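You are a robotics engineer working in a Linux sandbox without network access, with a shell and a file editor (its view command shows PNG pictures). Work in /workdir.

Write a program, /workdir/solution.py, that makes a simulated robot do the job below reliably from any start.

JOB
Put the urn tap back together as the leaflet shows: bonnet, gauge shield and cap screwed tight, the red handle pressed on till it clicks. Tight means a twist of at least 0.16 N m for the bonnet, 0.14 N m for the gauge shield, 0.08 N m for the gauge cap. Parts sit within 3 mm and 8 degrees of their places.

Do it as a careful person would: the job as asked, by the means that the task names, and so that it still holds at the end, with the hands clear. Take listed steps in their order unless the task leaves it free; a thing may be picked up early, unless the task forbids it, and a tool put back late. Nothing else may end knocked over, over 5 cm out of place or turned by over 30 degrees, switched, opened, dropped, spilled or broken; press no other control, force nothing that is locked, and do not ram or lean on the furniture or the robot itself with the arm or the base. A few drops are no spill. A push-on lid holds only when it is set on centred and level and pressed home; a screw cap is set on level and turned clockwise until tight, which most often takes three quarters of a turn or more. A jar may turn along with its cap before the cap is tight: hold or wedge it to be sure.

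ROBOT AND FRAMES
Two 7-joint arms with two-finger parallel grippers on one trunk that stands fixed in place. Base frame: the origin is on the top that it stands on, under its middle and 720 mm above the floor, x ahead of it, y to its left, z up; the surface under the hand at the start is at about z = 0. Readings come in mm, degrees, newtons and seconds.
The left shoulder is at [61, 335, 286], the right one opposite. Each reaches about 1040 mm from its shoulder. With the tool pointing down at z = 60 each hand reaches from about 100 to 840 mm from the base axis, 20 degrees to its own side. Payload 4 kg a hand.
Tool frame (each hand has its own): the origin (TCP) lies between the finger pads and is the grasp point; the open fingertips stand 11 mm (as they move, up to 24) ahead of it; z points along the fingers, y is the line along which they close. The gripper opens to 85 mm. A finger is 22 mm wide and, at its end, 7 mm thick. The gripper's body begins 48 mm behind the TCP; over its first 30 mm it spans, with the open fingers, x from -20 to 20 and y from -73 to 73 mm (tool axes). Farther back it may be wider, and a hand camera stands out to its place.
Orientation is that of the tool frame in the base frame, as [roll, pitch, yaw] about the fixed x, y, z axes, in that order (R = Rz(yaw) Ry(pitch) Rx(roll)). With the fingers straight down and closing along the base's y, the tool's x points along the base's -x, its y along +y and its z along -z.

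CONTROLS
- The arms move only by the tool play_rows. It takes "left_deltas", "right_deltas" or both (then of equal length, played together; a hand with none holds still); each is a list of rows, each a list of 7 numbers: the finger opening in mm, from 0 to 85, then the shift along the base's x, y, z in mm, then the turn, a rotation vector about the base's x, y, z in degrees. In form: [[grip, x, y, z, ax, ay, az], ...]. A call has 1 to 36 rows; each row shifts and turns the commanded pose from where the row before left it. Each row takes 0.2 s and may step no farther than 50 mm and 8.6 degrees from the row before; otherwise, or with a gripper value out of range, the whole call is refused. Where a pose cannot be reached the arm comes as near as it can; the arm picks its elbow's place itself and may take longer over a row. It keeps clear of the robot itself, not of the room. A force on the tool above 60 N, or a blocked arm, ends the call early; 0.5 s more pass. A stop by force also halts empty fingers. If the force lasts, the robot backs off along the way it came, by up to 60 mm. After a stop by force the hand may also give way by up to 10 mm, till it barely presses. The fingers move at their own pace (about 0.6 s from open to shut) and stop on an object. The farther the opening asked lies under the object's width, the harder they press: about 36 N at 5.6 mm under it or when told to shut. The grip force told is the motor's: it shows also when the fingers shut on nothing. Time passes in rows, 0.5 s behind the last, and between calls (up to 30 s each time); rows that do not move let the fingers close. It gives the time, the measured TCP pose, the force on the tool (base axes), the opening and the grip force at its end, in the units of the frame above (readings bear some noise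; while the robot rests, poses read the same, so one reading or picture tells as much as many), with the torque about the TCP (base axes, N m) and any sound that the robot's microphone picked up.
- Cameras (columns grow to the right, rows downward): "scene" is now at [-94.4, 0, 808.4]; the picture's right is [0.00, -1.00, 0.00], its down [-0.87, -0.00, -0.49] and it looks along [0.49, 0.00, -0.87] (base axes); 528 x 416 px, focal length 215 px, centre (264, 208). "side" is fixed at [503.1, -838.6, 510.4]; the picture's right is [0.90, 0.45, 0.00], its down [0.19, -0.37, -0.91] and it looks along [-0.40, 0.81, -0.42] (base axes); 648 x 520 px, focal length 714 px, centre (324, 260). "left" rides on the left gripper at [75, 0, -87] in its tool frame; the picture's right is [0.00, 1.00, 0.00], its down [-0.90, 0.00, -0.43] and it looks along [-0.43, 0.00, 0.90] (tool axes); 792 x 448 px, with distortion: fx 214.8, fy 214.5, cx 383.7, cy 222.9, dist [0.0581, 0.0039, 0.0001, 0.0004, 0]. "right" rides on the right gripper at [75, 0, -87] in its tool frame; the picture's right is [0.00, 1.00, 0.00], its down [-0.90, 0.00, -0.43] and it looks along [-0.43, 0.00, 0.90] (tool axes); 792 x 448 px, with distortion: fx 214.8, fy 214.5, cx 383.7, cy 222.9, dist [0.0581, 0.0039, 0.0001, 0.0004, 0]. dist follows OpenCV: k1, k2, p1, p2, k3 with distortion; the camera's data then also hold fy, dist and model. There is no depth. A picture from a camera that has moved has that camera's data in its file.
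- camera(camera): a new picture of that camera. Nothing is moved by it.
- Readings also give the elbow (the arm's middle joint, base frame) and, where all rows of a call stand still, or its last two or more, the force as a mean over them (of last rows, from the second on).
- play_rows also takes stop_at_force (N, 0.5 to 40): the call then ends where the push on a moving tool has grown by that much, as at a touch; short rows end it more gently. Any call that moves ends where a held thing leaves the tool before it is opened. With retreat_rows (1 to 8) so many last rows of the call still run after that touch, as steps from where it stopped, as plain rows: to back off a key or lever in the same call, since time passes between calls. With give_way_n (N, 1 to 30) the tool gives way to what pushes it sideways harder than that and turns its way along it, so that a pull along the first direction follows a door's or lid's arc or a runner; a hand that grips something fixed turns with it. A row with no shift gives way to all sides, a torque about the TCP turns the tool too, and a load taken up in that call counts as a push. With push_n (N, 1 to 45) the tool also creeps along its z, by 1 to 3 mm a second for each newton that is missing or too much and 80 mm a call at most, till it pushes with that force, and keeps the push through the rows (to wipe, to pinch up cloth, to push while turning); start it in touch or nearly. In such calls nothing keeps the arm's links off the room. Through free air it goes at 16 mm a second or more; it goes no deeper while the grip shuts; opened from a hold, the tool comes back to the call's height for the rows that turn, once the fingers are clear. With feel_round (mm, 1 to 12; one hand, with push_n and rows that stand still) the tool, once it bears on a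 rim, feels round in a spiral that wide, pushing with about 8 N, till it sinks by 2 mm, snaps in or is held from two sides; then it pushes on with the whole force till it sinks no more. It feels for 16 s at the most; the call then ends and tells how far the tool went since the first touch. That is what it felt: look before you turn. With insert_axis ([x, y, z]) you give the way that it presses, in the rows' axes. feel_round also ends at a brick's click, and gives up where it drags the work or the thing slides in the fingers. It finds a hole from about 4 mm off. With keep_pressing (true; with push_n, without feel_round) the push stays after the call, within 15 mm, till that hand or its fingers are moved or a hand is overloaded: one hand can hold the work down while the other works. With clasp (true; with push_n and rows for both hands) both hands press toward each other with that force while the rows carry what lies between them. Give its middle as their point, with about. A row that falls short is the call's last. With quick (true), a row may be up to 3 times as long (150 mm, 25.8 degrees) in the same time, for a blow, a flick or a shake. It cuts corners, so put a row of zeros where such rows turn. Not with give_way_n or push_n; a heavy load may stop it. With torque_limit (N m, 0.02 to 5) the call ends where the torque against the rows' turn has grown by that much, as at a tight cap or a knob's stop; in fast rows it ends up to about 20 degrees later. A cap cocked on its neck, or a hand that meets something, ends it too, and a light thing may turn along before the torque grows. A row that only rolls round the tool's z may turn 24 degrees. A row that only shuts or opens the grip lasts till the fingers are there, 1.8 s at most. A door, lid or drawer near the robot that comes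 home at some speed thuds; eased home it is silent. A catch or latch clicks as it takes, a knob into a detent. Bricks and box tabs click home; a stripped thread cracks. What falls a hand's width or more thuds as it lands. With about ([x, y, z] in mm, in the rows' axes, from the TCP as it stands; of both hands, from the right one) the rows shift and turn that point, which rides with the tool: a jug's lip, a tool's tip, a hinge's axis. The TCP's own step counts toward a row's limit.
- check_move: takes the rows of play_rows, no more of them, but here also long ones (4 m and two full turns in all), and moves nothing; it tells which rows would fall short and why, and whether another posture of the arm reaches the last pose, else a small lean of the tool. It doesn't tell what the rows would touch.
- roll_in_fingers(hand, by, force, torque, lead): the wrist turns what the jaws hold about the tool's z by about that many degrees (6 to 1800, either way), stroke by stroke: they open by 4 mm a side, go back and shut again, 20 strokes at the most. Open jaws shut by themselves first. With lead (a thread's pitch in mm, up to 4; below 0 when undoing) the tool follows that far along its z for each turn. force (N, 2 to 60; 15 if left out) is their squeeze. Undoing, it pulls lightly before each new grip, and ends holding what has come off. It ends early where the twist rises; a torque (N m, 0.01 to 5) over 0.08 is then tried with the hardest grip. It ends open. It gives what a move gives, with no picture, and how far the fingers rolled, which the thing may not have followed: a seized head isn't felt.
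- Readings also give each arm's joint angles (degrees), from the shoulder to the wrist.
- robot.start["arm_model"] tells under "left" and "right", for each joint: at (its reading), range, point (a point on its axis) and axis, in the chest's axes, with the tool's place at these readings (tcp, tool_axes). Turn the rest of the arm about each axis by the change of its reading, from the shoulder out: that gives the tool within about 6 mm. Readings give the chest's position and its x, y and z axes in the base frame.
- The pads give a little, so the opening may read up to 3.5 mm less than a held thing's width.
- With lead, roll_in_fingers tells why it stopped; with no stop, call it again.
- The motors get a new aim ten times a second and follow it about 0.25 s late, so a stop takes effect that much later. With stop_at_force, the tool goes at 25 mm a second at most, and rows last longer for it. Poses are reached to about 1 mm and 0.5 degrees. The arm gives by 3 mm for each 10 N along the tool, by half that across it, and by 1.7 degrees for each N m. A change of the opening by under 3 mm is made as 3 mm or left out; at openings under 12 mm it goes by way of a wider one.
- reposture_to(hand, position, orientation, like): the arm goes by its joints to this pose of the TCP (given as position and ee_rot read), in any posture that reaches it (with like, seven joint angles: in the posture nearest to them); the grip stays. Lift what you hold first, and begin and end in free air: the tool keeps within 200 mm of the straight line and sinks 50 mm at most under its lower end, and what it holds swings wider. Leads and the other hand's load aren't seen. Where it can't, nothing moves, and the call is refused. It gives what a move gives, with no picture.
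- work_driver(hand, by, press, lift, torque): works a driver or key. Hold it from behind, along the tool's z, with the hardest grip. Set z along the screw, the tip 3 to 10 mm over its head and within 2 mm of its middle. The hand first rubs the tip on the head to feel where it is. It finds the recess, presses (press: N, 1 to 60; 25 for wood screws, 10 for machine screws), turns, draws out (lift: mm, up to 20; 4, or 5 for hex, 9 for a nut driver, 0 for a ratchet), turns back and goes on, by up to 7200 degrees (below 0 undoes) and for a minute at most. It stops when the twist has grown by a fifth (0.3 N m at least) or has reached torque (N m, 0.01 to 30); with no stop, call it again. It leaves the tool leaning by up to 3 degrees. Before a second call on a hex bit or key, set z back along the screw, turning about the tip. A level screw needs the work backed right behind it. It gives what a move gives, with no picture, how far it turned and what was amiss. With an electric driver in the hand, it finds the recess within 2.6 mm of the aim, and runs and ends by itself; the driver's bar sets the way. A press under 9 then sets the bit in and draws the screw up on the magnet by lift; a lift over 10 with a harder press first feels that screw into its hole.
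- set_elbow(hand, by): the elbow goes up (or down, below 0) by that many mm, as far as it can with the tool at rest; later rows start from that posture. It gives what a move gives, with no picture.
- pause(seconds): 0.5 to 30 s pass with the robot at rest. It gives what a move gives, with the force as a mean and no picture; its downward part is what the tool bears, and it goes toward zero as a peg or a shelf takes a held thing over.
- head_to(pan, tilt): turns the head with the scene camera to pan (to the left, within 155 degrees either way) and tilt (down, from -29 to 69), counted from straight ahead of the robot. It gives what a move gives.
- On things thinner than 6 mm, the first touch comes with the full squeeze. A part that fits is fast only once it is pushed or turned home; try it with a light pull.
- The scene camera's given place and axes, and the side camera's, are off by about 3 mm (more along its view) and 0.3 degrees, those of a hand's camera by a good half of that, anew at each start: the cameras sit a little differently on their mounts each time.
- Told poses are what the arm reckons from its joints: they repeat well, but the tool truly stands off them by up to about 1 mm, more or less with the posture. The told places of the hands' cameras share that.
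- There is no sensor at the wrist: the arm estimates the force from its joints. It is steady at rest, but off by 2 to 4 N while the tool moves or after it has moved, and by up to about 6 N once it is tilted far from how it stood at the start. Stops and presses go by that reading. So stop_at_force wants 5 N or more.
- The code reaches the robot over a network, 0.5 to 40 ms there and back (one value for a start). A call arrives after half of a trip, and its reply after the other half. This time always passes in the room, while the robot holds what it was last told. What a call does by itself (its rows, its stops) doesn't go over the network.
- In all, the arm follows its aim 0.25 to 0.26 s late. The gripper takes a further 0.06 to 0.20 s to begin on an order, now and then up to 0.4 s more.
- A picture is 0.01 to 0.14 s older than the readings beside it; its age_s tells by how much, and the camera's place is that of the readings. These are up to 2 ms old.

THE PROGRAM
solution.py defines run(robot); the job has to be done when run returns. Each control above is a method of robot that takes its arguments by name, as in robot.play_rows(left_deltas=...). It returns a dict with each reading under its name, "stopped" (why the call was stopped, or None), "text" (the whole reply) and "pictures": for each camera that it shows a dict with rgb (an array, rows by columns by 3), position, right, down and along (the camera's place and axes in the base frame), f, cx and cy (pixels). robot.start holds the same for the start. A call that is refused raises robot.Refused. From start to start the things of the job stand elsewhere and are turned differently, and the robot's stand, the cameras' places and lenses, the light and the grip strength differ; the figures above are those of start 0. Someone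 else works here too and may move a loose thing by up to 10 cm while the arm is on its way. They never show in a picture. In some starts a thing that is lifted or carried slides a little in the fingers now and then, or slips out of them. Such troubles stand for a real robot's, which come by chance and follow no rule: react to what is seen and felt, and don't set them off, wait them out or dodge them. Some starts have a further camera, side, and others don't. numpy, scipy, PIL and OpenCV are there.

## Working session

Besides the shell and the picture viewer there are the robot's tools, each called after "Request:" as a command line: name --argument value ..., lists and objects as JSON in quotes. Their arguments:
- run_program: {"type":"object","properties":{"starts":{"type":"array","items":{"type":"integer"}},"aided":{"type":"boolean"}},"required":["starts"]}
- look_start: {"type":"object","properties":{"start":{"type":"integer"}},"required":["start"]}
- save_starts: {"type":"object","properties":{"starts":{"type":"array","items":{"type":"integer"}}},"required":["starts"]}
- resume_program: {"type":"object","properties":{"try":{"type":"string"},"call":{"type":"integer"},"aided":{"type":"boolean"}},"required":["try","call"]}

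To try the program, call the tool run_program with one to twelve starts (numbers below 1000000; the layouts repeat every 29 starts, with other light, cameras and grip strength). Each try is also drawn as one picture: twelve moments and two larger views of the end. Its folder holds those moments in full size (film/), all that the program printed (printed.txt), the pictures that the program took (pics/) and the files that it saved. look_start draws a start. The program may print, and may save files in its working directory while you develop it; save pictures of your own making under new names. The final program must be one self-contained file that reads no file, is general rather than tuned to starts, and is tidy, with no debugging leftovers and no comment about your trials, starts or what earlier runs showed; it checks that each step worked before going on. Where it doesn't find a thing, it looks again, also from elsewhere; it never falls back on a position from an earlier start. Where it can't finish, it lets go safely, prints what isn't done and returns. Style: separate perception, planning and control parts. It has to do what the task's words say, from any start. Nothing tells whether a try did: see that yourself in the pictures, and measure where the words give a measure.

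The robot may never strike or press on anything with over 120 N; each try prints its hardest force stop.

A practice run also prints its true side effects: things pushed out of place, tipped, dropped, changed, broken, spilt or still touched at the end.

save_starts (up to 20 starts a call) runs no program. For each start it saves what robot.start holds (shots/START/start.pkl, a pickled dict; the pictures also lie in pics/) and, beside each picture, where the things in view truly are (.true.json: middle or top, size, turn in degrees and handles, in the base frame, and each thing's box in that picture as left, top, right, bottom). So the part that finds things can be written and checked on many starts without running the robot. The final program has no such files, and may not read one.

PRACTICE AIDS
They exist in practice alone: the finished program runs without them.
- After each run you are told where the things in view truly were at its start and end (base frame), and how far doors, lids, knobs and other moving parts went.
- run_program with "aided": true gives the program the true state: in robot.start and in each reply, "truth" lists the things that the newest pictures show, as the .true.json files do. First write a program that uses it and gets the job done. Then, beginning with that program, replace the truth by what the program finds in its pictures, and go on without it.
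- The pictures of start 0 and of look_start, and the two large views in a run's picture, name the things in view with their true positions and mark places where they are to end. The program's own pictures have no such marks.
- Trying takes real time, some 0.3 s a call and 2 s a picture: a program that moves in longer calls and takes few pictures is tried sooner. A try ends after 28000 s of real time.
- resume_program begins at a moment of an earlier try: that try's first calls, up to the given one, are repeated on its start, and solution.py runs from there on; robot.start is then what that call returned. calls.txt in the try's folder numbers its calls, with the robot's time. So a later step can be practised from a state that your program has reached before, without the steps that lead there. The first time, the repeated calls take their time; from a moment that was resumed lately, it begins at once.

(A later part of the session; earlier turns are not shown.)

```bash
cd /workdir && cat src/g_find.py
```

```text
def tilt_of(pose):
    """0 for an upright thing, 90 for one that lies, 180 for one upside down."""
    return 90 * round(angle_between(pose.axis, Z) / 90)


def yaw_of(pose):
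    return bearing(pose.axis if tilt_of(pose) == 90 else pose.R[:, 0])


def postures(kind):
    """The ways in which a thing can rest on the table: its tilt, and whether it is turned end for end."""
    if kind is TAP or kind is BLOCK:
        return [(0, 0)] + [(0, 180)] * (kind is BLOCK)
    return [(0, 0), (90, 0)] + [(90, 180), (180, 0)] * (not kind.two_ended)


def silhouette_colour(kind, pose, views):
    """How well a thing in this pose would have its colour in the pictures."""
    shares = []
    for view in views:
        mask = view.draw(np.zeros_like(view.covered), kind.shape.placed(pose)) > view.covered
        if mask.any():
            shares.append(likeness(view, kind.colour)[mask].mean())
    return np.mean(shares) if shares else 0.0


def footprint_peaks(kind, tilt, views, favour, count=4):
    """Places and yaws where a patch of a thing's colour, as large as its footprint, has bare table round it."""
    def mean_over(mask, values):
        return cv2.filter2D(values, -1, np.float32(mask / mask.sum()), borderType=cv2.BORDER_CONSTANT)

    corners = kind.resting(tilt).apply(kind.shape.corners)
    level = min(kind.level, 0.7 * corners[:, 2].max())
    patch, bare = colour_map(views, kind.colour, level), bare_map(views, 0.6 * level)
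    outline = cv2.convexHull(np.float32(corners[:, :2]))[:, 0]
    reach = int(np.hypot(*outline.T).max() / CELL) + 8
    responses, yaws = [], [0] if kind.round and tilt != 90 else np.arange(0, 360 if kind is TAP else 180, 10)
    for yaw in yaws:
        inside = np.zeros((2 * reach + 1,) * 2, np.uint8)
        cells = outline @ turn(Z, yaw)[:2, :2].T / CELL + reach
        cv2.fillConvexPoly(inside, np.int32(cells[:, ::-1] * 8), 1, shift=3)
        near, far = (cv2.dilate(inside, np.ones((n, n))) for n in (7, 13))
        contrast = mean_over(inside, patch) - mean_over(near - inside, patch)
        responses.append(contrast * (0.1 + mean_over(far - near, bare) ** 2))
    response, which, peaks = favour * np.max(responses, 0), np.argmax(responses, 0), []
    least = max(0.04, 0.3 * response.max())
    while len(peaks) < count and response.max() > least:
        cell = np.unravel_index(response.argmax(), response.shape)
        peaks.append((GROUND[cell], yaws[which[cell]], response[cell]))
        response[level_distance(GROUND, GROUND[cell]) < min(reach * CELL, 60)] = 0
    return peaks


def nearest_views(views, points, count=3):
    """The nearest views that show a fair share of some points."""
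    seeing = [view for view in views if view.shows(points).mean() > 0.4]
    return sorted(seeing, key=lambda view: np.linalg.norm(view.pose.p - points.mean(0)))[:count]


def settle(kind, guess, views, reach, turns):
    """Fit a thing that rests on the table, from a guess that may be off by reach and turned by up to turns."""
    middle = guess.apply(kind.middle)
    views = nearest_views(views, guess.apply(kind.shape.corners))
    if not views:
        return Match(guess)
    if kind.round and tilt_of(guess) != 90:
        turns = 0.0
    pixel = np.linalg.norm(views[0].pose.p - middle) / views[0].focal[0]
    guesses = [guess.turned(turn(Z, yaw), middle) for yaw in np.linspace(-turns, turns, 2 * int(0.8 * turns ** 0.5) + 1)]
    guess = shift_search(kind.shape, guesses, views, level_shifts(reach, max(pixel, reach / 10)))
    match = fit(kind.shape, guess, views, (3, 3, 0.5, 0, 0, min(turns, 5)), kind.middle, reaches=(2, 1.5, 1.2, 1.2))
    match.colour = silhouette_colour(kind, match.pose, views)
    return match


def candidates(kind, views, favour):
    """Matches for a thing anywhere on the table; favour is a map of how likely each place is."""
    matches, peaks = [], {}
    for tilt, flip in postures(kind):
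        if tilt not in peaks:
            peaks[tilt] = footprint_peaks(kind, tilt, views, favour)
        for place, yaw, response in peaks[tilt]:
            matches.append(settle(kind, kind.resting(tilt, place, yaw + flip), views, 8, 8 if kind.long else 30))
            matches[-1].footprint = response * (0.7 if tilt and not kind.long else 1)
    return [match for match in matches if match.convincing]


def close_match(kind, believed, views):
    """The best match near a believed pose, in whichever posture the thing may have been mistaken for that."""
    lies, matches = tilt_of(believed) == 90, []
    for tilt, flip in postures(kind):
        if (tilt == 90) == lies or not kind.long:
            guess = kind.resting(tilt, believed.apply(kind.middle), yaw_of(believed) + flip)
            matches.append(settle(kind, guess, views, 10, (8 if lies else 30) if kind.long else 90))
            matches[-1].score += 0.03 * (angle_between(guess.axis, believed.axis) < 30)
    return max(matches, key=lambda match: match.score * match.colour ** 0.5)


ROOM_CELL, ROOM_MOST = 2 * CELL, 60.0


def clutter_heights(views, occupied):
    """A map of how high unknown things may stand.

    Navy plates are stands with a post on them; large pale things are leaflets, which slope up and away.
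    """
    def patches(colour, least, size):
        mask = ndimage.binary_closing(occupied & (colour_map(views, colour, 0) > least), np.ones((5, 5)))
        return ndimage.binary_opening(ndimage.binary_fill_holes(mask), np.ones((size, size)))

    occupied = ndimage.binary_opening(ndimage.binary_fill_holes(occupied), np.ones((4, 4)))
    leaflets = ndimage.binary_dilation(patches("white", 0.3, 36), iterations=8) & occupied
    slopes = np.minimum(10 + 1.4 * CELL * np.cumsum(leaflets, 0), 280) * leaflets
    return np.max([45 * occupied, 180 * patches("navy", 0.15, 24), slopes], axis=0)


class Scene:
    """What is believed to stand where."""

    def __init__(self, feet):
        self.fixed = [(MAST, at())] + [(ARM_FOOT, Pose(foot)) for foot in feet]
        self.tap = self.block = None
        self.free = self.clutter = None  # a map of the free mat, and a grid of distances from unknown things
        self.loose, self.fitted = {}, {}  # poses of the parts that are not yet in the tap, and of those that are
        self.ruled_out = []  # parts, each with a place where a close look showed something else

    def assembly(self, but=None):
        """Shapes and poses of the tap and of what is in it."""
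        parts = [(PARTS[name].shape, pose) for name, pose in self.fitted.items() if name != but]
        return [(TAP.shape, self.tap)] + parts if self.tap else []

    def things(self, but=None):
        """Shapes and poses of all that is known."""
        parts = [(PARTS[name].shape, pose) for name, pose in self.loose.items() if name != but]
        return self.fixed + self.assembly(but) + parts + [(BLOCK.shape, self.block)] * bool(self.block)

    def apart(self, views, but=None):
        """The views, less what the known things stand in front of."""
        hulls = [hull for shape, pose in self.things(but) for hull in shape.placed(pose)]
        return [view.cover(hulls) for view in views]

    def in_tap(self, shape, pose, but=None):
        """A shape less the edges that the tap and its parts hide when it has this pose."""
        for other, place in self.assembly(but):
            if other is not shape:
                shape = shape.behind(other, pose.inverse() @ place)
        return shape

    def room(self, points, but=None):
        """How far points are from the nearest thing, up to ROOM_MOST."""
        cells = np.moveaxis((points - GROUND[0, 0]) / ROOM_CELL, -1, 0)
        room = np.minimum(ndimage.map_coordinates(self.clutter, cells, order=1, mode="nearest"), ROOM_MOST)
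        for shape, pose in self.things(but):
            corners = pose.apply(shape.corners)
            near = ((points > corners.min(0) - ROOM_MOST) & (points < corners.max(0) + ROOM_MOST)).all(-1)
            if near.any():
                room[near] = np.minimum(room[near], shape.distance(pose.local(points[near])))
        return room

    def survey(self, views):
        """Find anew, in pictures of the whole table, all that is loose on it."""
        self.loose, self.block = {}, None
        self.tap = self.tap or self.search(TAP, views, 250 * X)
        if not self.tap:
            return
        self.block = self.search(BLOCK, views, self.tap.p)
        for name in PARTS:
            if name not in self.fitted:
                self.find(name, views, self.tap.p)
        views = self.apart(views)
        bare = bare_map(views, 0) * (colour_map(views, "white", 0) < 0.8)
        self.free = (bare == 1) & (colour_map(views, "mat", 0) > 0.2)
        heights = ndimage.maximum_filter(clutter_heights(views, bare == 0), 2)[::2, ::2, None]
        self.clutter = (ndimage.distance_transform_edt(np.arange(0, 345, ROOM_CELL) >= heights) - 1) * ROOM_CELL

    def search(self, kind, views, near):
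        """The likeliest pose of a thing on the table, or None."""
        def merit(match):
            place = match.pose.apply(kind.middle)
            doubts = sum(other is kind and level_distance(place, there) < 20 for other, there in self.ruled_out)
            return match.score * match.colour * match.footprint * 0.3 ** doubts

        matches = candidates(kind, self.apart(views), 1 / (1 + (level_distance(GROUND, near) / 520) ** 4))
        return max(matches, key=merit).pose if matches else None

    def find(self, name, views, near):
        """Search the pictures for a part."""
        pose = name == "tube" and self.tube_in_block(views) or self.search(PARTS[name], views, near)
        if pose:
            self.loose[name] = pose

    def tube_in_block(self, views):
        """The tube's pose if it stands in the draining block, else None."""
        if not self.block:
            return None
        guess = self.block @ TUBE_IN_BLOCK
        shape = PARTS["tube"].shape.only(lambda points, eye: points[:, 2] > 40)
        match = fit(shape, guess, nearest_views(views, guess.apply([[0, 0, 90]])), (0.6, 0.6, 0.3, 0.5, 0.5, 0), reaches=(2, 1.5, 1.2))
        return match.pose if match.score > 0.08 else None

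    def sight(self, name, views):
        """Correct a loose part's pose from close pictures; forget it if the last of them does not show it."""
        kind, believed, newest = PARTS[name], self.loose.pop(name), views[-1:]
        if name == "tube" and self.block and level_distance(believed.p, self.block.p) < 30 and not tilt_of(believed):
            block, self.block = self.block, None
            match = settle(BLOCK, block, self.apart(newest), 6, 4)
            if match.convincing:
                self.block = fit(BLOCK.shape, match.pose, self.apart(views), (2, 2, 1, 0, 0, 2)).pose
            else:
                self.block = self.search(BLOCK, newest, block.p)
            self.find(name, views, believed.p)
        elif believed.p[2] > 50:
            if pose := self.match_in_tap(name, believed, views):
                self.loose[name] = pose
        elif not nearest_views(self.apart(newest), believed.apply(kind.shape.corners)):
            self.loose[name] = believed
        elif (match := close_match(kind, believed, self.apart(newest))).convincing:
            self.loose[name] = match.pose
            if len(views) > 1 and match.pose.gap(believed)[0] < 4:
                spread = (2, 2, 1, 0, 0, 3 * (tilt_of(believed) == 90 or not kind.round))
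                self.loose[name] = fit(kind.shape, believed, self.apart(views, name), spread, kind.middle).pose
        else:
            self.ruled_out.append((kind, believed.apply(kind.middle)))
            self.find(name, newest, believed.p)

    def match_in_tap(self, name, guess, views):
        """The pose of a part on its way into the tap, which may sit higher than guessed; None if it is not seen."""
        kind, shape = PARTS[name], self.in_tap(PARTS[name].shape, guess, name)
        shifts = np.vstack([level_shifts(min(3 + z / 2, 7), 1) + z * Z for z in range(-2, 18)])
        match = fit(shape, shift_search(shape, [guess], views, shifts), views, (1, 1, 1.5, 2, 2, 4 * (not kind.round)),
                    kind.middle, reaches=(2, 1.5, 1.2))
        match.colour = silhouette_colour(kind, match.pose, views)
        self.dbg = match
        return match.pose if match.score > 0.3 and match.colour > (0.12 if kind.colour in ("metal", "glass") else 0.3) else None

    def sight_fitted(self, step, views):
        """Note where a part is that may be in the tap; tells whether it sits in its place. The last view looks straight down."""
        name, home = step.part, self.tap @ at(step.x, 0, step.home)
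        self.loose.pop(name, None)
        if step.sunk:
            face = home.apply(ring_samples(PARTS[name].width / 2 - 2, PARTS[name].height, 1)[0])
            lit, shaded = (sampled(views[-1], colour, face)[0].mean() > 0.6 for colour in (PARTS[name].colour, "rust"))
            pose = self.match_in_tap(name, home.at_height(step.rests - 4), views) if lit else home if shaded else None
        else:
            pose = self.match_in_tap(name, home, views)
        if pose and pose.p[2] < home.p[2] + step.slack and level_distance(pose.p, home.p) < 6:
            self.fitted[name] = home
        elif pose:
            self.loose[name] = pose
        return name in self.fitted

    def sight_target(self, step, views):
        """Where a part's underside has to be as it first meets something, and where as it comes to rest."""
        shape = self.in_tap(TAP.shape, self.tap)
        guess = shift_search(shape, [self.tap], views, level_shifts(4, 0.8))
        self.tap = tap = fit(shape, guess, views, (2, 2, 1.5, 0.15, 0.15, 1), [step.x, 0, 60], reaches=(2, 1.5, 1.2)).pose
        rim = shape.only(lambda points, eye: (level_distance(points, step.x * X) < 16) & (points[:, 2] > 50))
        tap = fit(rim, tap, views, (0.7, 0.7, 0.3, 0, 0, 0), reaches=(1.5, 1.2)).pose
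        meets, rests = tap.apply([[step.x, 0, step.meets], [step.x, 0, step.rests]])
        if step.over and PARTS[step.over].colour != "glass":
            kind, guess = PARTS[step.over], tap @ at(step.x, 0, step_of(step.over).home)
            top = self.in_tap(kind.shape, guess, step.over).only(lambda points, eye: points[:, 2] > kind.height - 12)
            guess = shift_search(top, [guess], views, level_shifts(1.5 + kind.height / 12, 0.5))
            place = fit(top, guess, views, (1, 1, 0.4, 0, 0, 0), reaches=(1.5, 1.2, 1.2)).pose.p
            meets = place * LEVEL + meets[2] * Z
        return meets, rests if step.centred else meets * LEVEL + rests[2] * Z

    def sight_load(self, load, view, tool, opening):
        """Correct the pose of a part in the fingers if a picture clearly shows it elsewhere; tells whether it does."""
        held, kind, view = load.pose, load.kind, view.seen_from(tool)
        shape = self.in_tap(kind.shape, tool @ held).finer()
        if kind.soft:
            shape = shape.only(lambda points, eye: abs(held.apply(points)[:, 1]) < 0.3 * opening)
        pads, axes = fingertips(opening) * Z, np.column_stack([np.cross(Y, held.axis), Y, held.axis])

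        def best(guesses, shifts, slack):
            if not kind.round:
                guesses = [guess.turned(turn(guess.axis, angle)) for guess in guesses for angle in range(-16, 17, 8)]
            guess = shift_search(shape, guesses, [view], shifts)
            return fit(shape, guess, [view], (0.4, 0.3, slack, 0.3, 1.5 * slack, 4 * (not kind.round)), guess.local(pads), axes,
                       reaches=(2, 1.5, 1.2))

        there = best([held], np.zeros((1, 3)), 0.5)
        moved = best([held.turned(turn(Y, angle), pads) for angle in (range(-12, 13, 3) if kind.long else [0])],
                     np.outer(np.arange(-16, 16.1, 0.5), -tool.R[2]), 1.0)
        self.dbg = there, moved
        slid = moved.score > there.score + 0.2 and moved.evidence > 1.5 * there.evidence and moved.score > 0.5
        if slid:
            load.pose = moved.pose
        return slid
```

```bash
cd /workdir && cat src/h_kin.py src/i_plan.py
```

```text
# ======================================================================================
# Planning
# ======================================================================================


class ArmModel:
    """Kinematics of one seven-joint arm, for many postures at a time."""

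    def __init__(self, description, chest):
        self.reference = np.array(description["at"], float)
        self.low, self.high = np.array(description["range"], float).T
        self.points = chest.apply(description["point"])
        self.axes = unit(np.array(description["axis"], float) @ chest.R.T)
        self.tool = chest @ Pose(np.array(description["tcp"], float),
                                 Rotation.from_matrix(np.array(description["tool_axes"]).T).as_matrix())
        points, axes, _, _ = (a[0] for a in self.forward(np.zeros((1, 7))))
        self.foot = points[0] * [1, 1, 0]
        self.shoulder = np.array([*points[0, :2], points[1, 2]])
        self.upper, self.fore = points[3, 2] - points[1, 2], points[5, 2] - points[3, 2]
        self.stretched = self.forward(np.zeros((1, 7)))[3][0]
        self.hand = self.forward(np.zeros((1, 7)))[2][0, 2] - points[5, 2]
        self.signs, self.side = np.sign(axes[:, 1] + axes[:, 2]), np.sign(self.foot[1])

    def forward(self, q):
        """Joint places, joint axes, tool places and tool axes of postures q (n by 7)."""
        q = np.radians(np.atleast_2d(q) - self.reference)
        R, p = np.broadcast_to(np.eye(3), (len(q), 3, 3)), np.zeros((len(q), 3))
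        points, axes = [], []
        for j in range(7):
            points.append(R @ self.points[j] + p)
            axes.append(R @ self.axes[j])
            K = np.cross(np.eye(3), self.axes[j])
            R = R @ (np.eye(3) + np.sin(q[:, j, None, None]) * K + (1 - np.cos(q[:, j, None, None])) * (K @ K))
            p = points[-1] - R @ self.points[j]
        return np.stack(points, 1), np.stack(axes, 1), R @ self.tool.p + p, R @ self.tool.R

    def links(self, q):
        """Convex pieces that enclose the upper arm and the forearm."""
        joints = self.forward(q)[0][0]
        ball = 55 * unit(np.array([corner for corner in product((-1, 0, 1), repeat=3) if any(corner)]))
        places = np.vstack([np.linspace(self.shoulder, joints[3], 5), np.linspace(joints[3], joints[5], 5)])
        return [np.vstack([a + ball, b + ball]) for a, b in zip(places, places[1:])]

    def follow(self, q, p, R, rounds=4):
        """Postures near q that put the tool at places p with axes R, and whether they do."""
        q, lever = np.array(np.atleast_2d(q), float), 200.0
        for n in range(rounds + 1):
            points, axes, at, has = self.forward(q)
            spin = Rotation.from_matrix(R @ has.transpose(0, 2, 1)).as_rotvec()
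            error = np.hstack([p - at, lever * spin])
            if n == rounds:
                return q, np.linalg.norm(error, axis=1) < 1.5
            J = np.concatenate([np.cross(axes, at[:, None] - points), lever * axes], 2)
            weights = np.linalg.solve(J.transpose(0, 2, 1) @ J + 25.0 * np.eye(6), error[..., None])
            q += np.degrees((J @ weights)[..., 0])

    def solve(self, p, R):
        """Postures for tool places p and axes R, with the elbow at its highest, and whether they reach them."""
        wrist = p - self.hand * R[:, :, 2] - self.shoulder
        span = np.linalg.norm(wrist, axis=1, keepdims=True)
        ahead = unit(wrist)
        outward = np.cross(ahead, unit(np.cross(Z, ahead)))
        along = np.clip((self.upper ** 2 - self.fore ** 2 + span ** 2) / (2 * span), -self.upper, self.upper)
        upper = unit(ahead * along + outward * np.sqrt(np.maximum(self.upper ** 2 - along ** 2, 1.0)))
        fore = unit(wrist - upper * self.upper)
        q, frame = np.zeros((len(p), 7)), np.broadcast_to(np.eye(3), R.shape)
        for j, link in ((0, upper), (2, fore), (4, R[:, :, 2])):
            v = np.einsum("nji,nj->ni", frame, link)
            q[:, j], q[:, j + 1] = np.arctan2(v[:, 1], v[:, 0]), np.arccos(np.clip(v[:, 2], -1, 1))
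            frame = frame @ Rotation.from_euler("ZY", q[:, j:j + 2]).as_matrix()
        rest = frame.transpose(0, 2, 1) @ R @ self.stretched.T
        q[:, 6] = np.arctan2(rest[:, 1, 0], rest[:, 0, 0])
        q, reached = self.follow(np.degrees(q) * self.signs, p, R)
        return wrap(q), reached

    def polar(self, pose, twist_near=0.0):
        """A tool pose as the arm has it: the wrist's bearing and distance, the tool's height, lean (two) and twist."""
        wrist = pose.p - self.hand * pose.axis - self.foot
        R = turn(Z, -bearing(wrist)) @ pose.R
        lean = Rotation.from_matrix(swing(-Z, R[:, 2]))
        twist = twist_near + wrap(bearing(lean.inv().apply(R[:, 0])) - twist_near)
        return np.array([bearing(wrist), np.hypot(*wrist[:2]), pose.p[2], *lean.as_rotvec(degrees=True)[:2], twist])

    def unpolar(self, polar):
        way, distance, height, *lean, twist = polar
        R = turn(Z, way) @ Rotation.from_rotvec([*lean, 0], degrees=True).as_matrix() @ tool_down(twist)
        return Pose((self.foot + distance * heading(way) + self.hand * R[:, 2]) * [1, 1, 0] + height * Z, R)

    def arc(self, start, end, twist_near=0.0):
        """Poses from start to end that go round the arm's foot and do not wind up the wrist."""
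        a, b = self.polar(start, twist_near), self.polar(end)
        n = int(np.ceil(max(abs(b - a) / [15, 150, 150, 20, 20, 30]) + 1e-6))
        return [self.unpolar(a + (b - a) * k / n) for k in range(1, n + 1)]

    def station(self, way, distance, height, twist):
        """A pose with the fingers straight down; way and twist count outward, to the arm's own side."""
        return self.unpolar([self.side * way, distance, height, 0, 0, self.side * twist])

    def strain(self, poses):
        """How awkward each of some tool poses is for the arm; infinite where it is out of reach."""
        q, reached = self.solve(np.array([pose.p for pose in poses]), np.array([pose.R for pose in poses]))
        way, distance, twist = np.array([self.polar(pose) for pose in poses])[:, [0, 1, 5]].T
        fine = reached & (abs(q[:, 1::2]) < self.high[1::2] - 4).all(1) & (abs(twist) < 165) & (abs(self.side * way - 10) < 145)
        return np.where(fine, (twist / 110) ** 2 + (twist / 150) ** 12 + (way / 120) ** 12 + ((distance - 420) / 260) ** 2, np.inf)


PARK = (55, 420, 330, 0)  # stations of an arm: bearing, distance from its foot, height, twist
SURVEYS = ((PARK, (12, 270, 300, -12), (-35, 330, 300, 35), (-66, 260, 300, 50)),
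           ((100, 280, 300, -80), (30, 260, 300, -90), (-20, 260, 300, 90), (-50, 380, 300, 0), (-82, 260, 300, 90)))
STAND_OFF, HOVER, LEAST_ROOM, TRAVEL_ROOM, TRAVEL_HEIGHT = 45.0, 28.0, 3.0, 20.0, 60.0
SHOULDER_ROOM, UNDER_SHOULDER = 210.0, 170.0  # the tool keeps this far from the other arm's foot, or this low
EASY = 4.5  # the cost up to which a plan is as good as any


@dataclass
class Plan:
    """Tool poses for one hand to go through, with its fingers at some opening."""
    hand: str
    poses: list
    cost: float
    opening: float = 0.0
    part: Pose = None  # where the part is taken to be
    direct: bool = False  # its grip is the one that the tap needs


def ranked(plans):
    return sorted((plan for plan in plans if plan.cost < np.inf), key=lambda plan: plan.cost)


def filled(poses, shift=15.0, spin=6.0):
    """The same way in steps of at most this shift and spin."""
    dense = [poses[0]]
    for a, b in zip(poses, poses[1:]):
        distance, angle = a.gap(b)
        dense += [a.toward(b, share) for share in np.linspace(0, 1, int(max(distance / shift, angle / spin) - 0.01) + 2)[1:]]
    return dense


@dataclass(frozen=True)
class Grip:
    """A way to take a part that has some pose."""
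    kind: Kind
    part: Pose
    yaw: float  # where the camera is
    lean: float = 0.0  # of the fingers, that way
    roll: float = 0.0  # of the fingers, to the side
    waist: float = 0.0  # where on the part; none for a grip from straight above, as the tap needs it

    @property
    def opening(self):
        return (self.kind.girth(self.waist) if self.waist else self.kind.width) + (9 if self.roll else 14)

    @property
    def tool(self):
        kind, part, rolled = self.kind, self.part, turn(heading(self.yaw), self.roll)
        R = rolled @ tool_down(self.yaw) @ turn(Y, self.lean)
        if not self.waist:
            return Pose(part.apply(kind.grip * Z) - R[:, 2] * fingertips(kind.width), R)
        if tilt_of(part) == 90:
            least = (2 * PAD_HALF * np.cos(np.radians(self.lean)) + 2.5) * (R[:, 2] @ part.axis < -0.5)
            middle = part.apply(min(max(self.waist, least), kind.height) * Z)
            depth = middle[2] - 1.8 - abs(rolled[2, :2]).max() * (self.opening / 2 + 8)
            corner = middle - depth / rolled[2, 2] * rolled[:, 2]
        else:
            foot = min(part.p[2], part.apply(kind.height * Z)[2])
            corner = part.apply(kind.middle) * LEVEL - 3 * np.sign(self.lean) * heading(self.yaw)
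            corner += (foot + max(self.waist - 10, 1.8)) * Z
        return Pose(corner - R @ [-PAD_HALF * np.sign(self.lean), 0, fingertips(kind.girth(self.waist))], R)

    @property
    def cost(self):
        """Of a grip that is less sure, or after which the part cannot be stood up."""
        if not self.waist:
            return 0.0
        upright = not tilt_of(self.part.turned(righting(self.tool, self.part, self.kind.dip)))
        return (3 + abs(abs(self.lean) - 51 * (upright and tilt_of(self.part) > 0)) / 25 + 0.5 * (self.lean < 0)
                + 5 * (not upright) + 2 * bool(self.roll) + 2 * (self.waist != self.kind.waists[0]))


def top_grips(kind, part):
    """Grips on an upright part from straight above."""
    yaws = np.arange(0, 360, 15) if kind.round else yaw_of(part) + np.array([0, 180])
    return [Grip(kind, part, yaw) for yaw in yaws if not tilt_of(part)]


def side_grips(kind, part):
    """Grips that only serve to move a part or to stand it up."""
    if tilt_of(part) != 90:
        return [Grip(kind, part, yaw, lean, 0, kind.waists[0]) for yaw in range(0, 360, 15) for lean in range(-59, 72, 10)]
    ends = [part] + [part.turned(turn(part.R[:, 0], 180), part.apply(kind.middle))] * kind.two_ended
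    choices = product(ends, yaw_of(part) + np.array([0, 180]), range(-60, 71, 10), (-14, 0, 14), kind.waists)
    return [grip for grip in (Grip(kind, *choice) for choice in choices)
            if not grip.roll or grip.part.apply(grip.waist * Z)[2] > 10]


def righting(tool, part, dip):
    """The rotation that brings a held part into its next resting posture: one nearer to upright if the grip allows."""
    tilt, fingers = tilt_of(part), tool.axis * LEVEL
    leaning = np.linalg.norm(fingers) > 0.55
    if tilt == 0 or tilt == 90 and fingers @ part.axis < -0.55:
        return swing(part.axis, Z)
    if tilt == 180 and not leaning:
        return swing(part.axis, -Z)
    along = unit(part.axis * LEVEL if tilt == 90 else -fingers)
    return swing(part.axis, along - np.tan(np.radians(dip)) * Z)


class Planner:
    """Proposes ways for the hands, the best first. It moves nothing."""

    def __init__(self, scene, models):
        self.scene, self.models = scene, models

    def clearances(self, poses, points, but=None):
        """For each tool pose, how near points in the tool's frame come to anything; below 0 if into the table."""
        placed = np.array([pose.apply(points) for pose in poses])
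        return np.where(placed[..., 2].min(1) > -0.5, self.scene.room(placed, but).min(1), -1)

    def crowding(self, poses, points, but=None):
        """The cost of coming near things; infinite if too near."""
        room = self.clearances(poses, points, but).min()
        return np.inf if room < LEAST_ROOM else 8 / room

    def other_foot(self, hand):
        return next(model.foot for other, model in self.models.items() if other != hand)

    def strain(self, hand, poses):
        """The cost of the most awkward pose, and of coming near the other arm; infinite if one is out of reach."""
        nearest = min(level_distance(pose.backed(by).p, self.other_foot(hand)) for pose in poses for by in (40, 150, 300))
        return self.models[hand].strain(poses).max() + (150 / nearest) ** 4

    def climbs(self, hand, pose, height):
        """Ways from a pose to a height: near the other arm one that slants away from its shoulder, and the straight one."""
        away, top = (pose.p - self.other_foot(hand)) * LEVEL, pose.at_height(height)
        lacking = SHOULDER_ROOM - np.linalg.norm(away)
        slanting = [pose.at_height(max(pose.p[2], UNDER_SHOULDER)), top.shifted(lacking * unit(away))]
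        return [slanting] * bool(lacking > 0 and height > UNDER_SHOULDER) + [[top]]

    def routes(self, hand, start, twist, goal, points, lowest):
        """Clear ways from start to goal, each in three legs: up, round the arm's foot, and up or down."""
        first, last = self.clearances([start, goal], points) - 1
        far = level_distance(start.p, goal.p) > 100
        for height in np.arange(max(start.p[2], lowest * far), max(start.p[2] + 1, 460), 25):
            for up, down in product(self.climbs(hand, start, height), self.climbs(hand, goal, height)):
                arc = self.models[hand].arc(up[-1], down[-1], twist)
                across = filled([up[-1], *arc])
                places = np.array([pose.p for pose in across])
                needed = np.minimum(first + 0.15 * level_distance(places, start.p), last + 0.15 * level_distance(places, goal.p))
                if (min(pose.apply(points)[:, 2].min() for pose in across) > TRAVEL_HEIGHT * far
                        and (self.clearances(across, points) > np.minimum(needed, TRAVEL_ROOM)).all()
                        and self.clearances(filled([start, *up]), points).min() > min(first, 6)
                        and self.clearances(filled([goal, *down]), points).min() > min(last, 6)):
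                    yield [up, arc, [*down[:-1], goal]]

    def overhead(self, tool, points, room):
        """The lowest pose beside and above a tool's pose that has the camera where the tool was, or None."""
        for up in (0, 30, 60, 90):
            look = tool.shifted(up * Z - CAMERA_OFFSET * unit(tool.R[:, 0] * LEVEL))
            if self.clearances(filled([look, tool.shifted(up * Z)]), points).min() > room:
                return look
        return None

    def takes(self, name, grips, hands):
        """Plans to take a part: a pose to look at it from, two to come near it, the grip, and two to lift it."""
        plans = []
        for grip in grips:
            tool, points = grip.tool, hand_points(grip.opening)
            lifted = tool.shifted((20 if grip.part.p[2] > 3 and not tilt_of(grip.part) else 4) * Z)
            near, out = tool.backed(STAND_OFF), lifted.backed(STAND_OFF)
            cost = self.crowding([tool, lifted, *filled([tool.backed(8), near, out])], points, name)
            if cost == np.inf or grip.kind.shape.distance(grip.part.local(tool.apply(points))).min() < 0:
                continue
            look = tool.backed(100) if grip.waist else self.overhead(tool.backed(60), points, 6)
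            between = look and (look if grip.waist else near.at_height(look.p[2]))
            if look and self.crowding(filled([between, near]), points, name) < 2:
                plans += [Plan(hand, [look, between, near, tool, lifted, out], cost + grip.cost + self.strain(hand, [look, tool]),
                               grip.opening, grip.part, not grip.waist) for hand in hands]
        return ranked(plans)

    def fetches(self, name, inserters):
        """Plans to take a loose part: for the tap if that is easy, else also to put it down better."""
        kind, part = PARTS[name], self.scene.loose[name]
        direct = self.takes(name, top_grips(kind, part), inserters)
        yield from (plan for plan in direct if plan.cost < EASY)
        yield from ranked([plan for plan in direct if plan.cost >= EASY] + self.takes(name, side_grips(kind, part), HANDS))

    def spots(self, hands, near):
        """Free places on the table from which one of these hands easily takes a part, the best first."""
        spots = GROUND[::12, ::12][ndimage.uniform_filter(np.float32(self.scene.free), 25, mode="constant")[::12, ::12] > 0.93]
        spots = spots[level_distance(spots, self.scene.tap.p) < 330]
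        room = np.min([self.scene.room(spots + z * Z) for z in (10, 50, 100)], axis=0)
        reach = np.min([abs(level_distance(spots, self.models[hand].foot) - 440) for hand in hands], axis=0)
        feet = np.min([level_distance(spots, pose.p) for _, pose in self.scene.fixed], axis=0)
        cost = level_distance(spots, near) / 300 + (reach / 170) ** 4 + (150 / feet) ** 4 + (ROOM_MOST - room) / 10
        return spots[room > 35][np.argsort(cost[room > 35])]

    def set_downs(self, hand, tool, load, opening, inserters):
        """Plans to put a held part where it is better taken again: a pose above, the one to let go at, one to leave by."""
        kind, empty, loaded = load.kind, hand_points(opening + 12), hand_points(opening, load)
        tool = tool.turned(righting(tool, tool @ load.pose, kind.dip))
        for spot in islice(self.spots(inserters, tool.p), 0, 60, 2):
            plans = []
            for yaw in range(0, 360, 30):
                down = tool.turned(turn(Z, yaw))
                lowest = min((down @ load.pose).apply(kind.shape.corners)[:, 2].min(), down.apply(empty)[:, 2].min() - 1)
                down = down.shifted(spot - (down @ load.pose).apply(kind.middle) * LEVEL - lowest * Z)
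                poses = [down.shifted(35 * Z), down, down.backed(STAND_OFF + 10)]
                cost = self.strain(hand, poses)
                if cost < np.inf:
                    cost += self.crowding(poses[:1], loaded) + self.crowding(poses, empty)
                    part = down @ load.pose
                    plans.append(Plan(hand, poses, cost, opening + 12, kind.resting(tilt_of(part), spot, yaw_of(part))))
            for plan in ranked(plans)[:4]:
                if plan.cost < EASY and self.promising(load.name, plan.part, inserters):
                    yield plan

    def promising(self, name, part, inserters):
        """Whether a part in this pose can be taken in a grip that gets it on."""
        if not tilt_of(part):
            return any(plan.cost < EASY for plan in self.takes(name, top_grips(PARTS[name], part), inserters))
        grips = [grip for grip in side_grips(PARTS[name], part) if grip.cost < (EASY if tilt_of(part) == 90 else 9)]
        return any(self.takes(name, [grip], HANDS) for grip in grips)

    def insertions(self, step, hand, load=None):
        """Plans to bring a part into the tap: a pose to look down on its place, two above it, and the lowest."""
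        kind, tap = PARTS[step.part], self.scene.tap
        load = load or Load(step.part, Grip(kind, at(), 0).tool.inverse())
        empty, loaded = hand_points(kind.width + 12), hand_points(kind.width, load)
        plans = []
        for yaw in yaw_of(tap) + np.arange(0, 360, 15 if kind.round else 180):
            R = swing(tool_down(yaw) @ load.pose.axis, Z) @ tool_down(yaw)
            hover, lowest = (Pose(tap.apply([step.x, 0, z]) - R @ load.pose.p, R) for z in (step.clears + HOVER, step.rests))
            look = self.overhead(hover, loaded, 12)
            if look:
                room = self.clearances([lowest.backed(by) for by in (4, 20, 45)], empty, step.over).min()
                cost = self.strain(hand, [look, lowest]) + (2 / room if room > 2 else np.inf) + (look.p[2] - hover.p[2]) / 90
                plans.append(Plan(hand, [look, hover.at_height(look.p[2]), hover, lowest], cost, kind.width + 12))
        return ranked(plans)

    def inspections(self, step):
        """Plans to look at a part's place from aside, and then from straight above."""
        return ranked(Plan(hand, plan.poses[2::-1], plan.cost, plan.opening)
                      for hand in HANDS for plan in self.insertions(step, hand))
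```

```bash
cd /workdir && cat src/m_arm.py src/p_job.py
```

```text
# ======================================================================================
# Control
# ======================================================================================

ROW_TURN, ROWS_A_CALL = 8.4, 36
FAST, CAREFUL, SLOW, GENTLE = 30.0, 15.0, 3.0, 1.0  # mm a row
TOUCH = 6.0  # N
LINED_UP = 0.35


def after_row(pose, row):
    return pose.shifted(row[1:4]).turned(Rotation.from_rotvec(row[4:], degrees=True).as_matrix())


class Body:
    """The robot with its newest readings."""

    def __init__(self, robot):
        self.robot, self.readings = robot, robot.start
        chest = Pose(np.array(robot.start["chest position"], float),
                     Rotation.from_matrix(np.array(robot.start["chest axes"], float).T).as_matrix())
        self.arms = {hand: Arm(self, hand, ArmModel(robot.start["arm_model"][hand], chest)) for hand in HANDS}

    def call(self, control, **arguments):
        try:
            self.readings = getattr(self.robot, control)(**arguments)
        except self.robot.Refused as refusal:
            raise Trouble(f"{control} was refused: {refusal}") from refusal
        return self.readings


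class Arm:
    """One arm with its gripper and camera."""

    def __init__(self, body, hand, model):
        self.body, self.hand, self.model, self.load = body, hand, model, None
        self.aim, self.asked_opening = self.pose, min(self.opening, 85.0)
        self.mount = camera_mount(body.robot.start["pictures"][hand], self.pose)

    def reading(self, name):
        return np.array(self.body.readings[f"{self.hand}_{name}"], float)

    @property
    def pose(self):
        return Pose(self.reading("position"), Rotation.from_euler("xyz", self.reading("ee_rot"), True).as_matrix())

    @property
    def opening(self):
        return float(self.reading("width"))

    @property
    def holds(self):
        """Whether there is something between the fingers."""
        return self.reading("grasp_force") > 0.7 and self.opening > 3

    @property
    def joints(self):
        return self.reading("joint angles")

    @property
    def twist(self):
        """Roughly how far the wrist is wound."""
        return -self.model.side * self.joints[6]

    def picture(self):
        """The hand camera's view, less what the fingers and the arms stand in front of."""
        tool = self.pose
        hulls = [tool.apply(block.corners) for block in finger_blocks(self.opening)]
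        hulls += [hull for arm in self.body.arms.values() for hull in arm.model.links(arm.joints)]
        return View(self.body.robot.camera(camera=self.hand)["pictures"][self.hand], tool @ self.mount).cover(hulls)

    def rows(self, poses):
        """Rows that lead the commanded pose to one pose each; the robot takes them in tenths."""
        rows, aim = [], self.aim
        for pose in poses:
            step = [*(pose.p - aim.p), *Rotation.from_matrix(pose.R @ aim.R.T).as_rotvec(degrees=True)]
            rows.append([self.asked_opening, *np.round(step, 1).tolist()])
            aim = after_row(aim, rows[-1])
        return rows

    def steps(self, poses, shift, spin=ROW_TURN):
        return filled([self.aim, *poses], shift, spin)[1:]

    def reaches(self, poses):
        """Whether the robot says that it can take the tool through these poses."""
        try:
            reply = self.body.robot.check_move(**{f"{self.hand}_deltas": self.rows(self.steps(poses, 4000, 90))})
        except self.body.robot.Refused:
            return False
        return "every row is in reach" in reply["text"]

    def play(self, poses, **options):
        """Lead the tool through poses, one a row; tells why it was stopped, if so."""
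        false_alarms = 0
        while poses:
            rows = self.rows(poses[:ROWS_A_CALL])
            reply = self.body.call("play_rows", **{f"{self.hand}_deltas": rows}, **options)
            stopped = reply["stopped"] or ("short by" in reply["text"] and "a pose is out of reach")
            self.aim = self.pose if stopped else reduce(after_row, rows, self.aim)
            if self.load and not self.holds:
                self.load = None
                raise Trouble("it has slipped out of the fingers")
            if not stopped:
                poses = poses[ROWS_A_CALL:]
            elif "left the tool" in stopped and false_alarms < 3:  # a soft part has given a little
                false_alarms += 1
                poses = self.steps(poses[np.argmin([sum(self.aim.gap(pose)) for pose in poses]):], FAST + 1)
            else:
                return stopped
        return None

    def move(self, *poses, shift=CAREFUL, rest=0):
        """Go through poses in free air."""
        for steps in (self.steps(poses, shift) + [poses[-1]] * rest, [poses[-1]] * 5):
            if stopped := self.play(steps):
                raise Trouble(stopped)
            distance, angle = self.pose.gap(poses[-1])
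            if distance < 3 and angle < 2:
                return
        self.creep(self.pose.p - self.aim.p)
        raise Trouble("the hand is held back on its way")

    def creep(self, by, shift=SLOW):
        """Shift the tool slowly; tells whether it got there without touching anything."""
        return not self.play(self.steps([self.aim.shifted(by)], shift), stop_at_force=TOUCH)

    def line_up(self, goal, point):
        """Bring a point of the tool down to a place, so that it keeps its line when it goes on down.

        A joint that reverses jumps a little, so the last steps have to be straight ones.
        """
        for _ in range(4):
            self.move(self.aim.shifted(goal + 9 * Z - self.pose.apply(point)), shift=2 * SLOW)
            straight = 0
            for height in np.arange(7.5, -1, -1.5):
                off = goal + height * Z - self.pose.apply(point)
                straight = (straight + 1) * (np.linalg.norm(off * LEVEL) < LINED_UP)
                if not self.creep(off * (Z if straight else Z + 0.6 * LEVEL)):
                    return False
            if straight and level_distance(goal, self.pose.apply(point)) < 1.3 * LINED_UP:
                break
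        return True

    def set_opening(self, opening):
        self.asked_opening = float(min(opening, 85.0))
        self.play([self.aim])

    def let_go(self, opening):
        self.load = None
        self.set_opening(opening)

    def feel_in(self):
        """Push lightly and feel round till the load sinks into its place."""
        self.play([self.aim] * 3, push_n=10, feel_round=3)
        self.aim = self.pose

    def press_till_click(self):
        """Press down, harder step by step, and ease off again; tells whether a click was heard."""
        for _ in range(18):
            stopped = self.play([self.aim.shifted(-depth * Z) for depth in (0.8, 1.5, 1.5, 1.5)])
            clicked = any(word in str(self.body.readings.get("heard", "")) for word in ("snap", "click"))
            if clicked or stopped or self.reading("wrist_force")[2] > 50:
                break
        self.play(self.steps([self.aim.at_height(self.pose.p[2])], SLOW))
        return clicked

    def roll(self, degrees, torque):
        """Turn what is between the fingers along a thread; tells whether that torque was reached, and after what turn."""
        self.load = None
        reply = self.body.call("roll_in_fingers", hand=self.hand, by=degrees, force=30, torque=torque, lead=2)
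        self.aim, self.asked_opening = self.pose, self.opening
        return "torque" in (reply["stopped"] or ""), abs(reply.get("fingers rolled", degrees))

    def usual_posture(self, pose):
        return self.model.solve(pose.p[None], pose.R[None])[0][0]

    def reposture(self, pose):
        """Go by the joints to a pose, and into the usual posture for it."""
        self.body.call("reposture_to", hand=self.hand, position=pose.p.tolist(), like=self.usual_posture(pose).tolist(),
                       orientation=Rotation.from_matrix(pose.R).as_euler("xyz", degrees=True).tolist())
        self.aim = self.pose


# ======================================================================================
# The job
# ======================================================================================

TRIES_A_STEP, MOVES_A_FETCH, AIMS_A_GRIP, PLANS_A_CHOICE, ROUTES_A_PLAN = 10, 7, 3, 60, 2
ABOVE_THE_TAP = 205.0
NUDGES = ((0, 0), (0, 0), (0.8, 0), (0, 0), (-0.8, 0), (0, 0.8), (0, 0), (0, -0.8))  # of the aim, along the tool's x and y


class Assembler:
    """Carries out the leaflet's steps, with one arm at work and the other parked."""

    def __init__(self, robot):
        self.arms = Body(robot).arms
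        self.scene = Scene([arm.model.foot for arm in self.arms.values()])
        self.planner = Planner(self.scene, {hand: arm.model for hand, arm in self.arms.items()})
        self.arm = None  # the one that is not parked

    # ---- getting about

    def routes(self, arm, goal):
        return self.planner.routes(arm.hand, arm.aim, arm.twist, goal, hand_points(arm.opening, arm.load),
                                   lowest=0 if arm.load else ABOVE_THE_TAP + 25)

    @staticmethod
    def follow(arm, legs):
        for leg, shift in zip(legs, (CAREFUL, FAST, CAREFUL)):
            if max(arm.aim.gap(leg[-1])) > 0.5:
                arm.move(*leg, shift=shift, rest=int(leg is legs[-1] or max(leg[-1].gap(legs[-1][-1])) < 0.5))

    def park(self, arm):
        """Take an arm out of the way, high and to its own side."""
        goal = arm.model.station(*PARK)
        climbs = self.planner.climbs(arm.hand, arm.aim, max(arm.aim.p[2], goal.p[2] + 40))
        ways = chain(islice(self.routes(arm, goal), 0, 15, 2) if self.scene.clutter is not None else (),
                     ([up, arm.model.arc(up[-1], goal, arm.twist), [goal]] for up in climbs))
        if legs := next((legs for legs in ways if arm.reaches(sum(legs, []))), None):
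            self.follow(arm, legs)
        else:
            arm.move(*climbs[0])
            arm.reposture(goal.at_height(arm.aim.p[2]))
        if abs(arm.joints - arm.usual_posture(arm.aim)).max() > 30:
            arm.reposture(arm.aim)
        self.arm = None

    def begin(self, plans):
        """Go to the first pose of the first plan that an arm can carry out, and return that plan, or None."""
        for plan in islice(plans, PLANS_A_CHOICE):
            arm = self.arms[plan.hand]
            if self.arm not in (None, arm):
                self.park(self.arm)
            if not arm.load and abs(arm.opening - plan.opening) > 3:
                arm.set_opening(plan.opening)
            for legs in islice(self.routes(arm, plan.poses[0]), ROUTES_A_PLAN):
                if arm.reaches(sum(legs, []) + plan.poses[1:]):
                    self.arm = arm
                    self.follow(arm, legs)
                    return plan
        return None

    # ---- looking

    def survey(self, name):
        """Look over the whole table, from further places too if the part or the tap is not seen."""
        if self.arm:
            self.park(self.arm)
        views = []
        for stations in SURVEYS:
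            for arm in self.arms.values():
                self.arm = arm
                arm.set_opening(85)
                for station in stations:
                    way = arm.model.arc(arm.aim, arm.model.station(*station), arm.twist)
                    if arm.reaches(way):
                        arm.move(*way, shift=FAST, rest=1)
                        views.append(arm.picture())
                self.park(arm)
            self.scene.survey(views)
            if name in self.scene.loose:
                return
        raise Trouble("it is not to be seen" if self.scene.tap else "the tap is not to be seen")

    def loaded_picture(self):
        """Take a picture, make sure in it that the held part has not slid, and return what else it shows."""
        arm, view = self.arm, self.arm.picture()
        if self.scene.sight_load(arm.load, view, arm.pose, arm.opening):
            raise Trouble("it has slid in the fingers")
        return view.cover(arm.load.kind.shape.placed(arm.pose @ arm.load.pose))

    # ---- handling parts

    def take(self, name, plan):
        """Look twice at a part and take it as planned; tells whether it was still where the plan has it."""
        arm, kind, views = self.arm, PARTS[name], []
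        part = self.scene.loose[name] = plan.part
        for poses in ([], plan.poses[1:3]):
            if poses:
                arm.move(*(part @ plan.part.inverse() @ pose for pose in poses), rest=1)
            views.append(arm.picture())
            self.scene.sight(name, views)
            part = self.scene.loose.get(name)
            if not part or part.gap(plan.part)[0] > 4 or angle_between(part.axis, plan.part.axis) > 5:
                return False
        near, grip, lifted, out = (part @ plan.part.inverse() @ pose for pose in plan.poses[2:])
        arm.move(near)
        if not arm.creep(grip.p - near.p):
            raise Trouble("the fingers met something on their way to it")
        arm.set_opening(kind.squeeze)
        del self.scene.loose[name]
        if not (arm.holds and kind.width - 5 < arm.opening < plan.opening - 5):
            raise Trouble("the fingers did not close on it")
        held = arm.pose.inverse() @ part
        held = held.turned(swing(held.axis, held.axis * [1, 0, 1]))
        if step_of(name).torque and part.p[2] > 50:
            arm.roll(-1500, torque=1)
            arm.set_opening(kind.squeeze)
            lifted, out = (arm.aim.shifted(pose.p - grip.p) for pose in (lifted, out))
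        arm.load = Load(name, Pose(held.p * [1, 0, 1], held.R))
        arm.move(lifted, shift=2 * SLOW)
        arm.move(out, rest=1)
        return True

    def set_down(self, inserters):
        """Put the held part on a free spot, upright if the grip allows."""
        arm, load = self.arm, self.arm.load
        self.scene.sight_load(load, arm.picture(), arm.pose, arm.opening)
        plan = self.begin(self.planner.set_downs(arm.hand, arm.aim, load, arm.opening, inserters))
        if not plan:
            raise Trouble("there is no place to put it down")
        planned = load.pose
        self.scene.sight_load(load, arm.picture(), arm.pose, arm.opening)
        down = plan.poses[1] @ planned @ load.pose.inverse()
        down = down.shifted(max(1 - down.apply(hand_points(arm.opening))[:, 2].min(), 0) * Z)
        arm.move(down.shifted(20 * Z))
        arm.creep(-20.3 * Z)
        arm.let_go(plan.opening)
        self.scene.loose[load.name] = plan.part
        arm.move(arm.aim.backed(STAND_OFF + 10), shift=3 * SLOW)

    def fetch(self, step, inserters):
        """Get a part into a hand that reaches the tap, upright and held from straight above."""
        for _ in range(MOVES_A_FETCH):
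            if step.part not in self.scene.loose:
                self.survey(step.part)
            plan = self.begin(self.planner.fetches(step.part, inserters))
            if not plan:
                del self.scene.loose[step.part]
                raise Trouble("no hand can get at it")
            if self.take(step.part, plan):
                if plan.direct:
                    return
                self.set_down(inserters)
        raise Trouble("it could not be got into a good grip")

    def lower(self, step, plan, nudge):
        """Sight the held part's place and lower the part until it rests there; tells whether it went in."""
        arm = self.arm
        views = [self.loaded_picture()]
        arm.move(*plan.poses[1:3], rest=1)
        views.append(self.loaded_picture())
        meets, rests = self.scene.sight_target(step, views)
        meets, underside = meets + arm.aim.R @ [*nudge, 0], arm.load.pose.p

        def height():
            return arm.pose.apply(underside)[2]

        def sink(by, shift=SLOW):
            goal = height() + by[2]
            for _ in range(2):
                if arm.creep(by * LEVEL + (goal - height()) * Z, shift) or height() < rests[2] + 1.2:
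                    return True
                if not step.torque:
                    break
                arm.feel_in()
                by = 0 * by
            return height() < goal + 1.2

        arm.move(arm.aim.shifted((meets - arm.pose.apply(underside)) * LEVEL))
        lowest = rests[2] - 2 * bool(step.torque)
        entered = arm.line_up(meets + 2.5 * Z, underside) and sink(max(lowest - height(), -6.5) * Z, GENTLE)
        if entered and step.centred:
            entered = sink(rests + (step.centred - step.rests) * Z - arm.pose.apply(underside))
        if entered and height() > rests[2] + 1.2:
            sink((lowest - height()) * Z)
        self.scene.sight_load(arm.load, arm.picture(), arm.pose, arm.opening)
        return arm.pose.apply(arm.load.pose.p)[2] < rests[2] + 2.5

    def insert(self, step, nudges):
        """Bring the held part into its place, with a slightly different aim after each miss."""
        arm = self.arm
        for nudge in islice(nudges, AIMS_A_GRIP):
            plan = self.begin(self.planner.insertions(step, arm.hand, arm.load))
            if not plan:
                raise Trouble("the hand does not reach its place")
            if self.lower(step, plan, nudge):
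                return
            arm.move(arm.aim.at_height(plan.poses[2].p[2]), shift=2 * SLOW)
        raise Trouble("it does not go in")

    def screw_tight(self, step):
        """Screw the part down till the twist is reached, and again to be sure that it no longer gives."""
        arm = self.arm
        for _ in range(6):
            tight, turned = arm.roll(400, step.torque)
            if tight and turned < 20:
                return
        raise Trouble("it does not get tight")

    def rise(self, step):
        """Draw the hand straight up, till it and its load are clear of the tap and of the part that was put in."""
        arm, kind = self.arm, PARTS[step.part]
        top = self.scene.tap.p[2] + max(step.clears, (step.home + kind.height) * (not arm.load))
        lowest = arm.aim.apply(hand_points(arm.opening, arm.load))[:, 2].min()
        arm.move(arm.aim.shifted(max(top + 15 - lowest, 0) * Z), shift=3 * SLOW)

    def inspect(self, step):
        """Look at a part's place, from another side too if need be; tells whether the part sits there."""
        plans = self.planner.inspections(step)
        if arm := self.arm:
            plans.sort(key=lambda plan: (plan.hand != arm.hand, sum(arm.aim.gap(plan.poses[0]))))
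        for first in (0, len(plans) // 3 + 1):
            if plan := self.begin(plans[first:]):
                views = [self.arm.picture()]
                self.arm.move(*plan.poses[1:], rest=1)
                if self.scene.sight_fitted(step, views + [self.arm.picture()]):
                    return True
        return False

    def inserters(self, step):
        """The hands that reach a part's place."""
        return [hand for hand in HANDS if self.planner.insertions(step, hand)] or list(HANDS)

    def assemble(self, step, nudges):
        """One try at one step of the leaflet."""
        if not self.scene.tap:
            self.survey(step.part)
        self.fetch(step, self.inserters(step))
        self.insert(step, nudges)
        if step.torque:
            self.screw_tight(step)
        elif step.clicks and not self.arm.press_till_click():
            raise Trouble("it does not click")
        else:
            self.arm.let_go(self.arm.opening + 10)
        self.rise(step)
        if not self.inspect(step):
            raise Trouble("it does not sit in its place")

    def get_clear(self, step):
        """After trouble, take the hand away from what it was at, and put down what it still holds."""
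        arm = self.arm
        if not arm or not self.scene.tap:
            return
        if not arm.load:
            arm.set_opening(max(arm.opening, PARTS[step.part].width + 12))
        if level_distance(arm.aim.p, self.scene.tap.apply(step.x * X)) < 25:
            self.rise(step)
        elif arm.aim.p[2] < 100:
            arm.move(arm.aim.backed(STAND_OFF))
        if arm.load:
            self.set_down(self.inserters(step))

    def recover(self, step):
        """After trouble, get clear and look for a lost part in the tap; tells whether the step is done all the same."""
        self.get_clear(step)
        if not self.scene.tap or step.part in self.scene.loose or not self.inspect(step):
            return False
        if step.torque or step.clicks:  # nothing shows that it is fast, so it is put on anew
            self.scene.loose[step.part] = self.scene.fitted.pop(step.part)
        return step.part in self.scene.fitted

    def carry_out(self, step):
        """Try a step until it is done; tells whether it is."""
        nudges = cycle(NUDGES)
        for tries in range(TRIES_A_STEP):
            try:
                if not (tries and self.recover(step)):
                    self.assemble(step, nudges)
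                return True
            except Trouble as trouble:
                print(f"{PARTS[step.part].label}: {trouble}")
        return False

    def withdraw(self, step):
        """Leave the hand empty and out of the way."""
        with suppress(Trouble):
            self.get_clear(step)
        with suppress(Trouble):
            if self.arm and self.arm.load:
                self.arm.creep(-self.arm.aim.p[2] * Z)
                self.arm.let_go(self.arm.opening + 12)
            if self.arm:
                self.park(self.arm)

    def run(self):
        for arm in self.arms.values():
            with suppress(Trouble):
                self.park(arm)
        left = list(STEPS)
        while left and self.carry_out(left[0]):
            del left[0]
        self.withdraw(left[0] if left else STEPS[-1])
        if left:
            print("Not done:", ", ".join(PARTS[step.part].label for step in left))


def run(robot):
    Assembler(robot).run()
```

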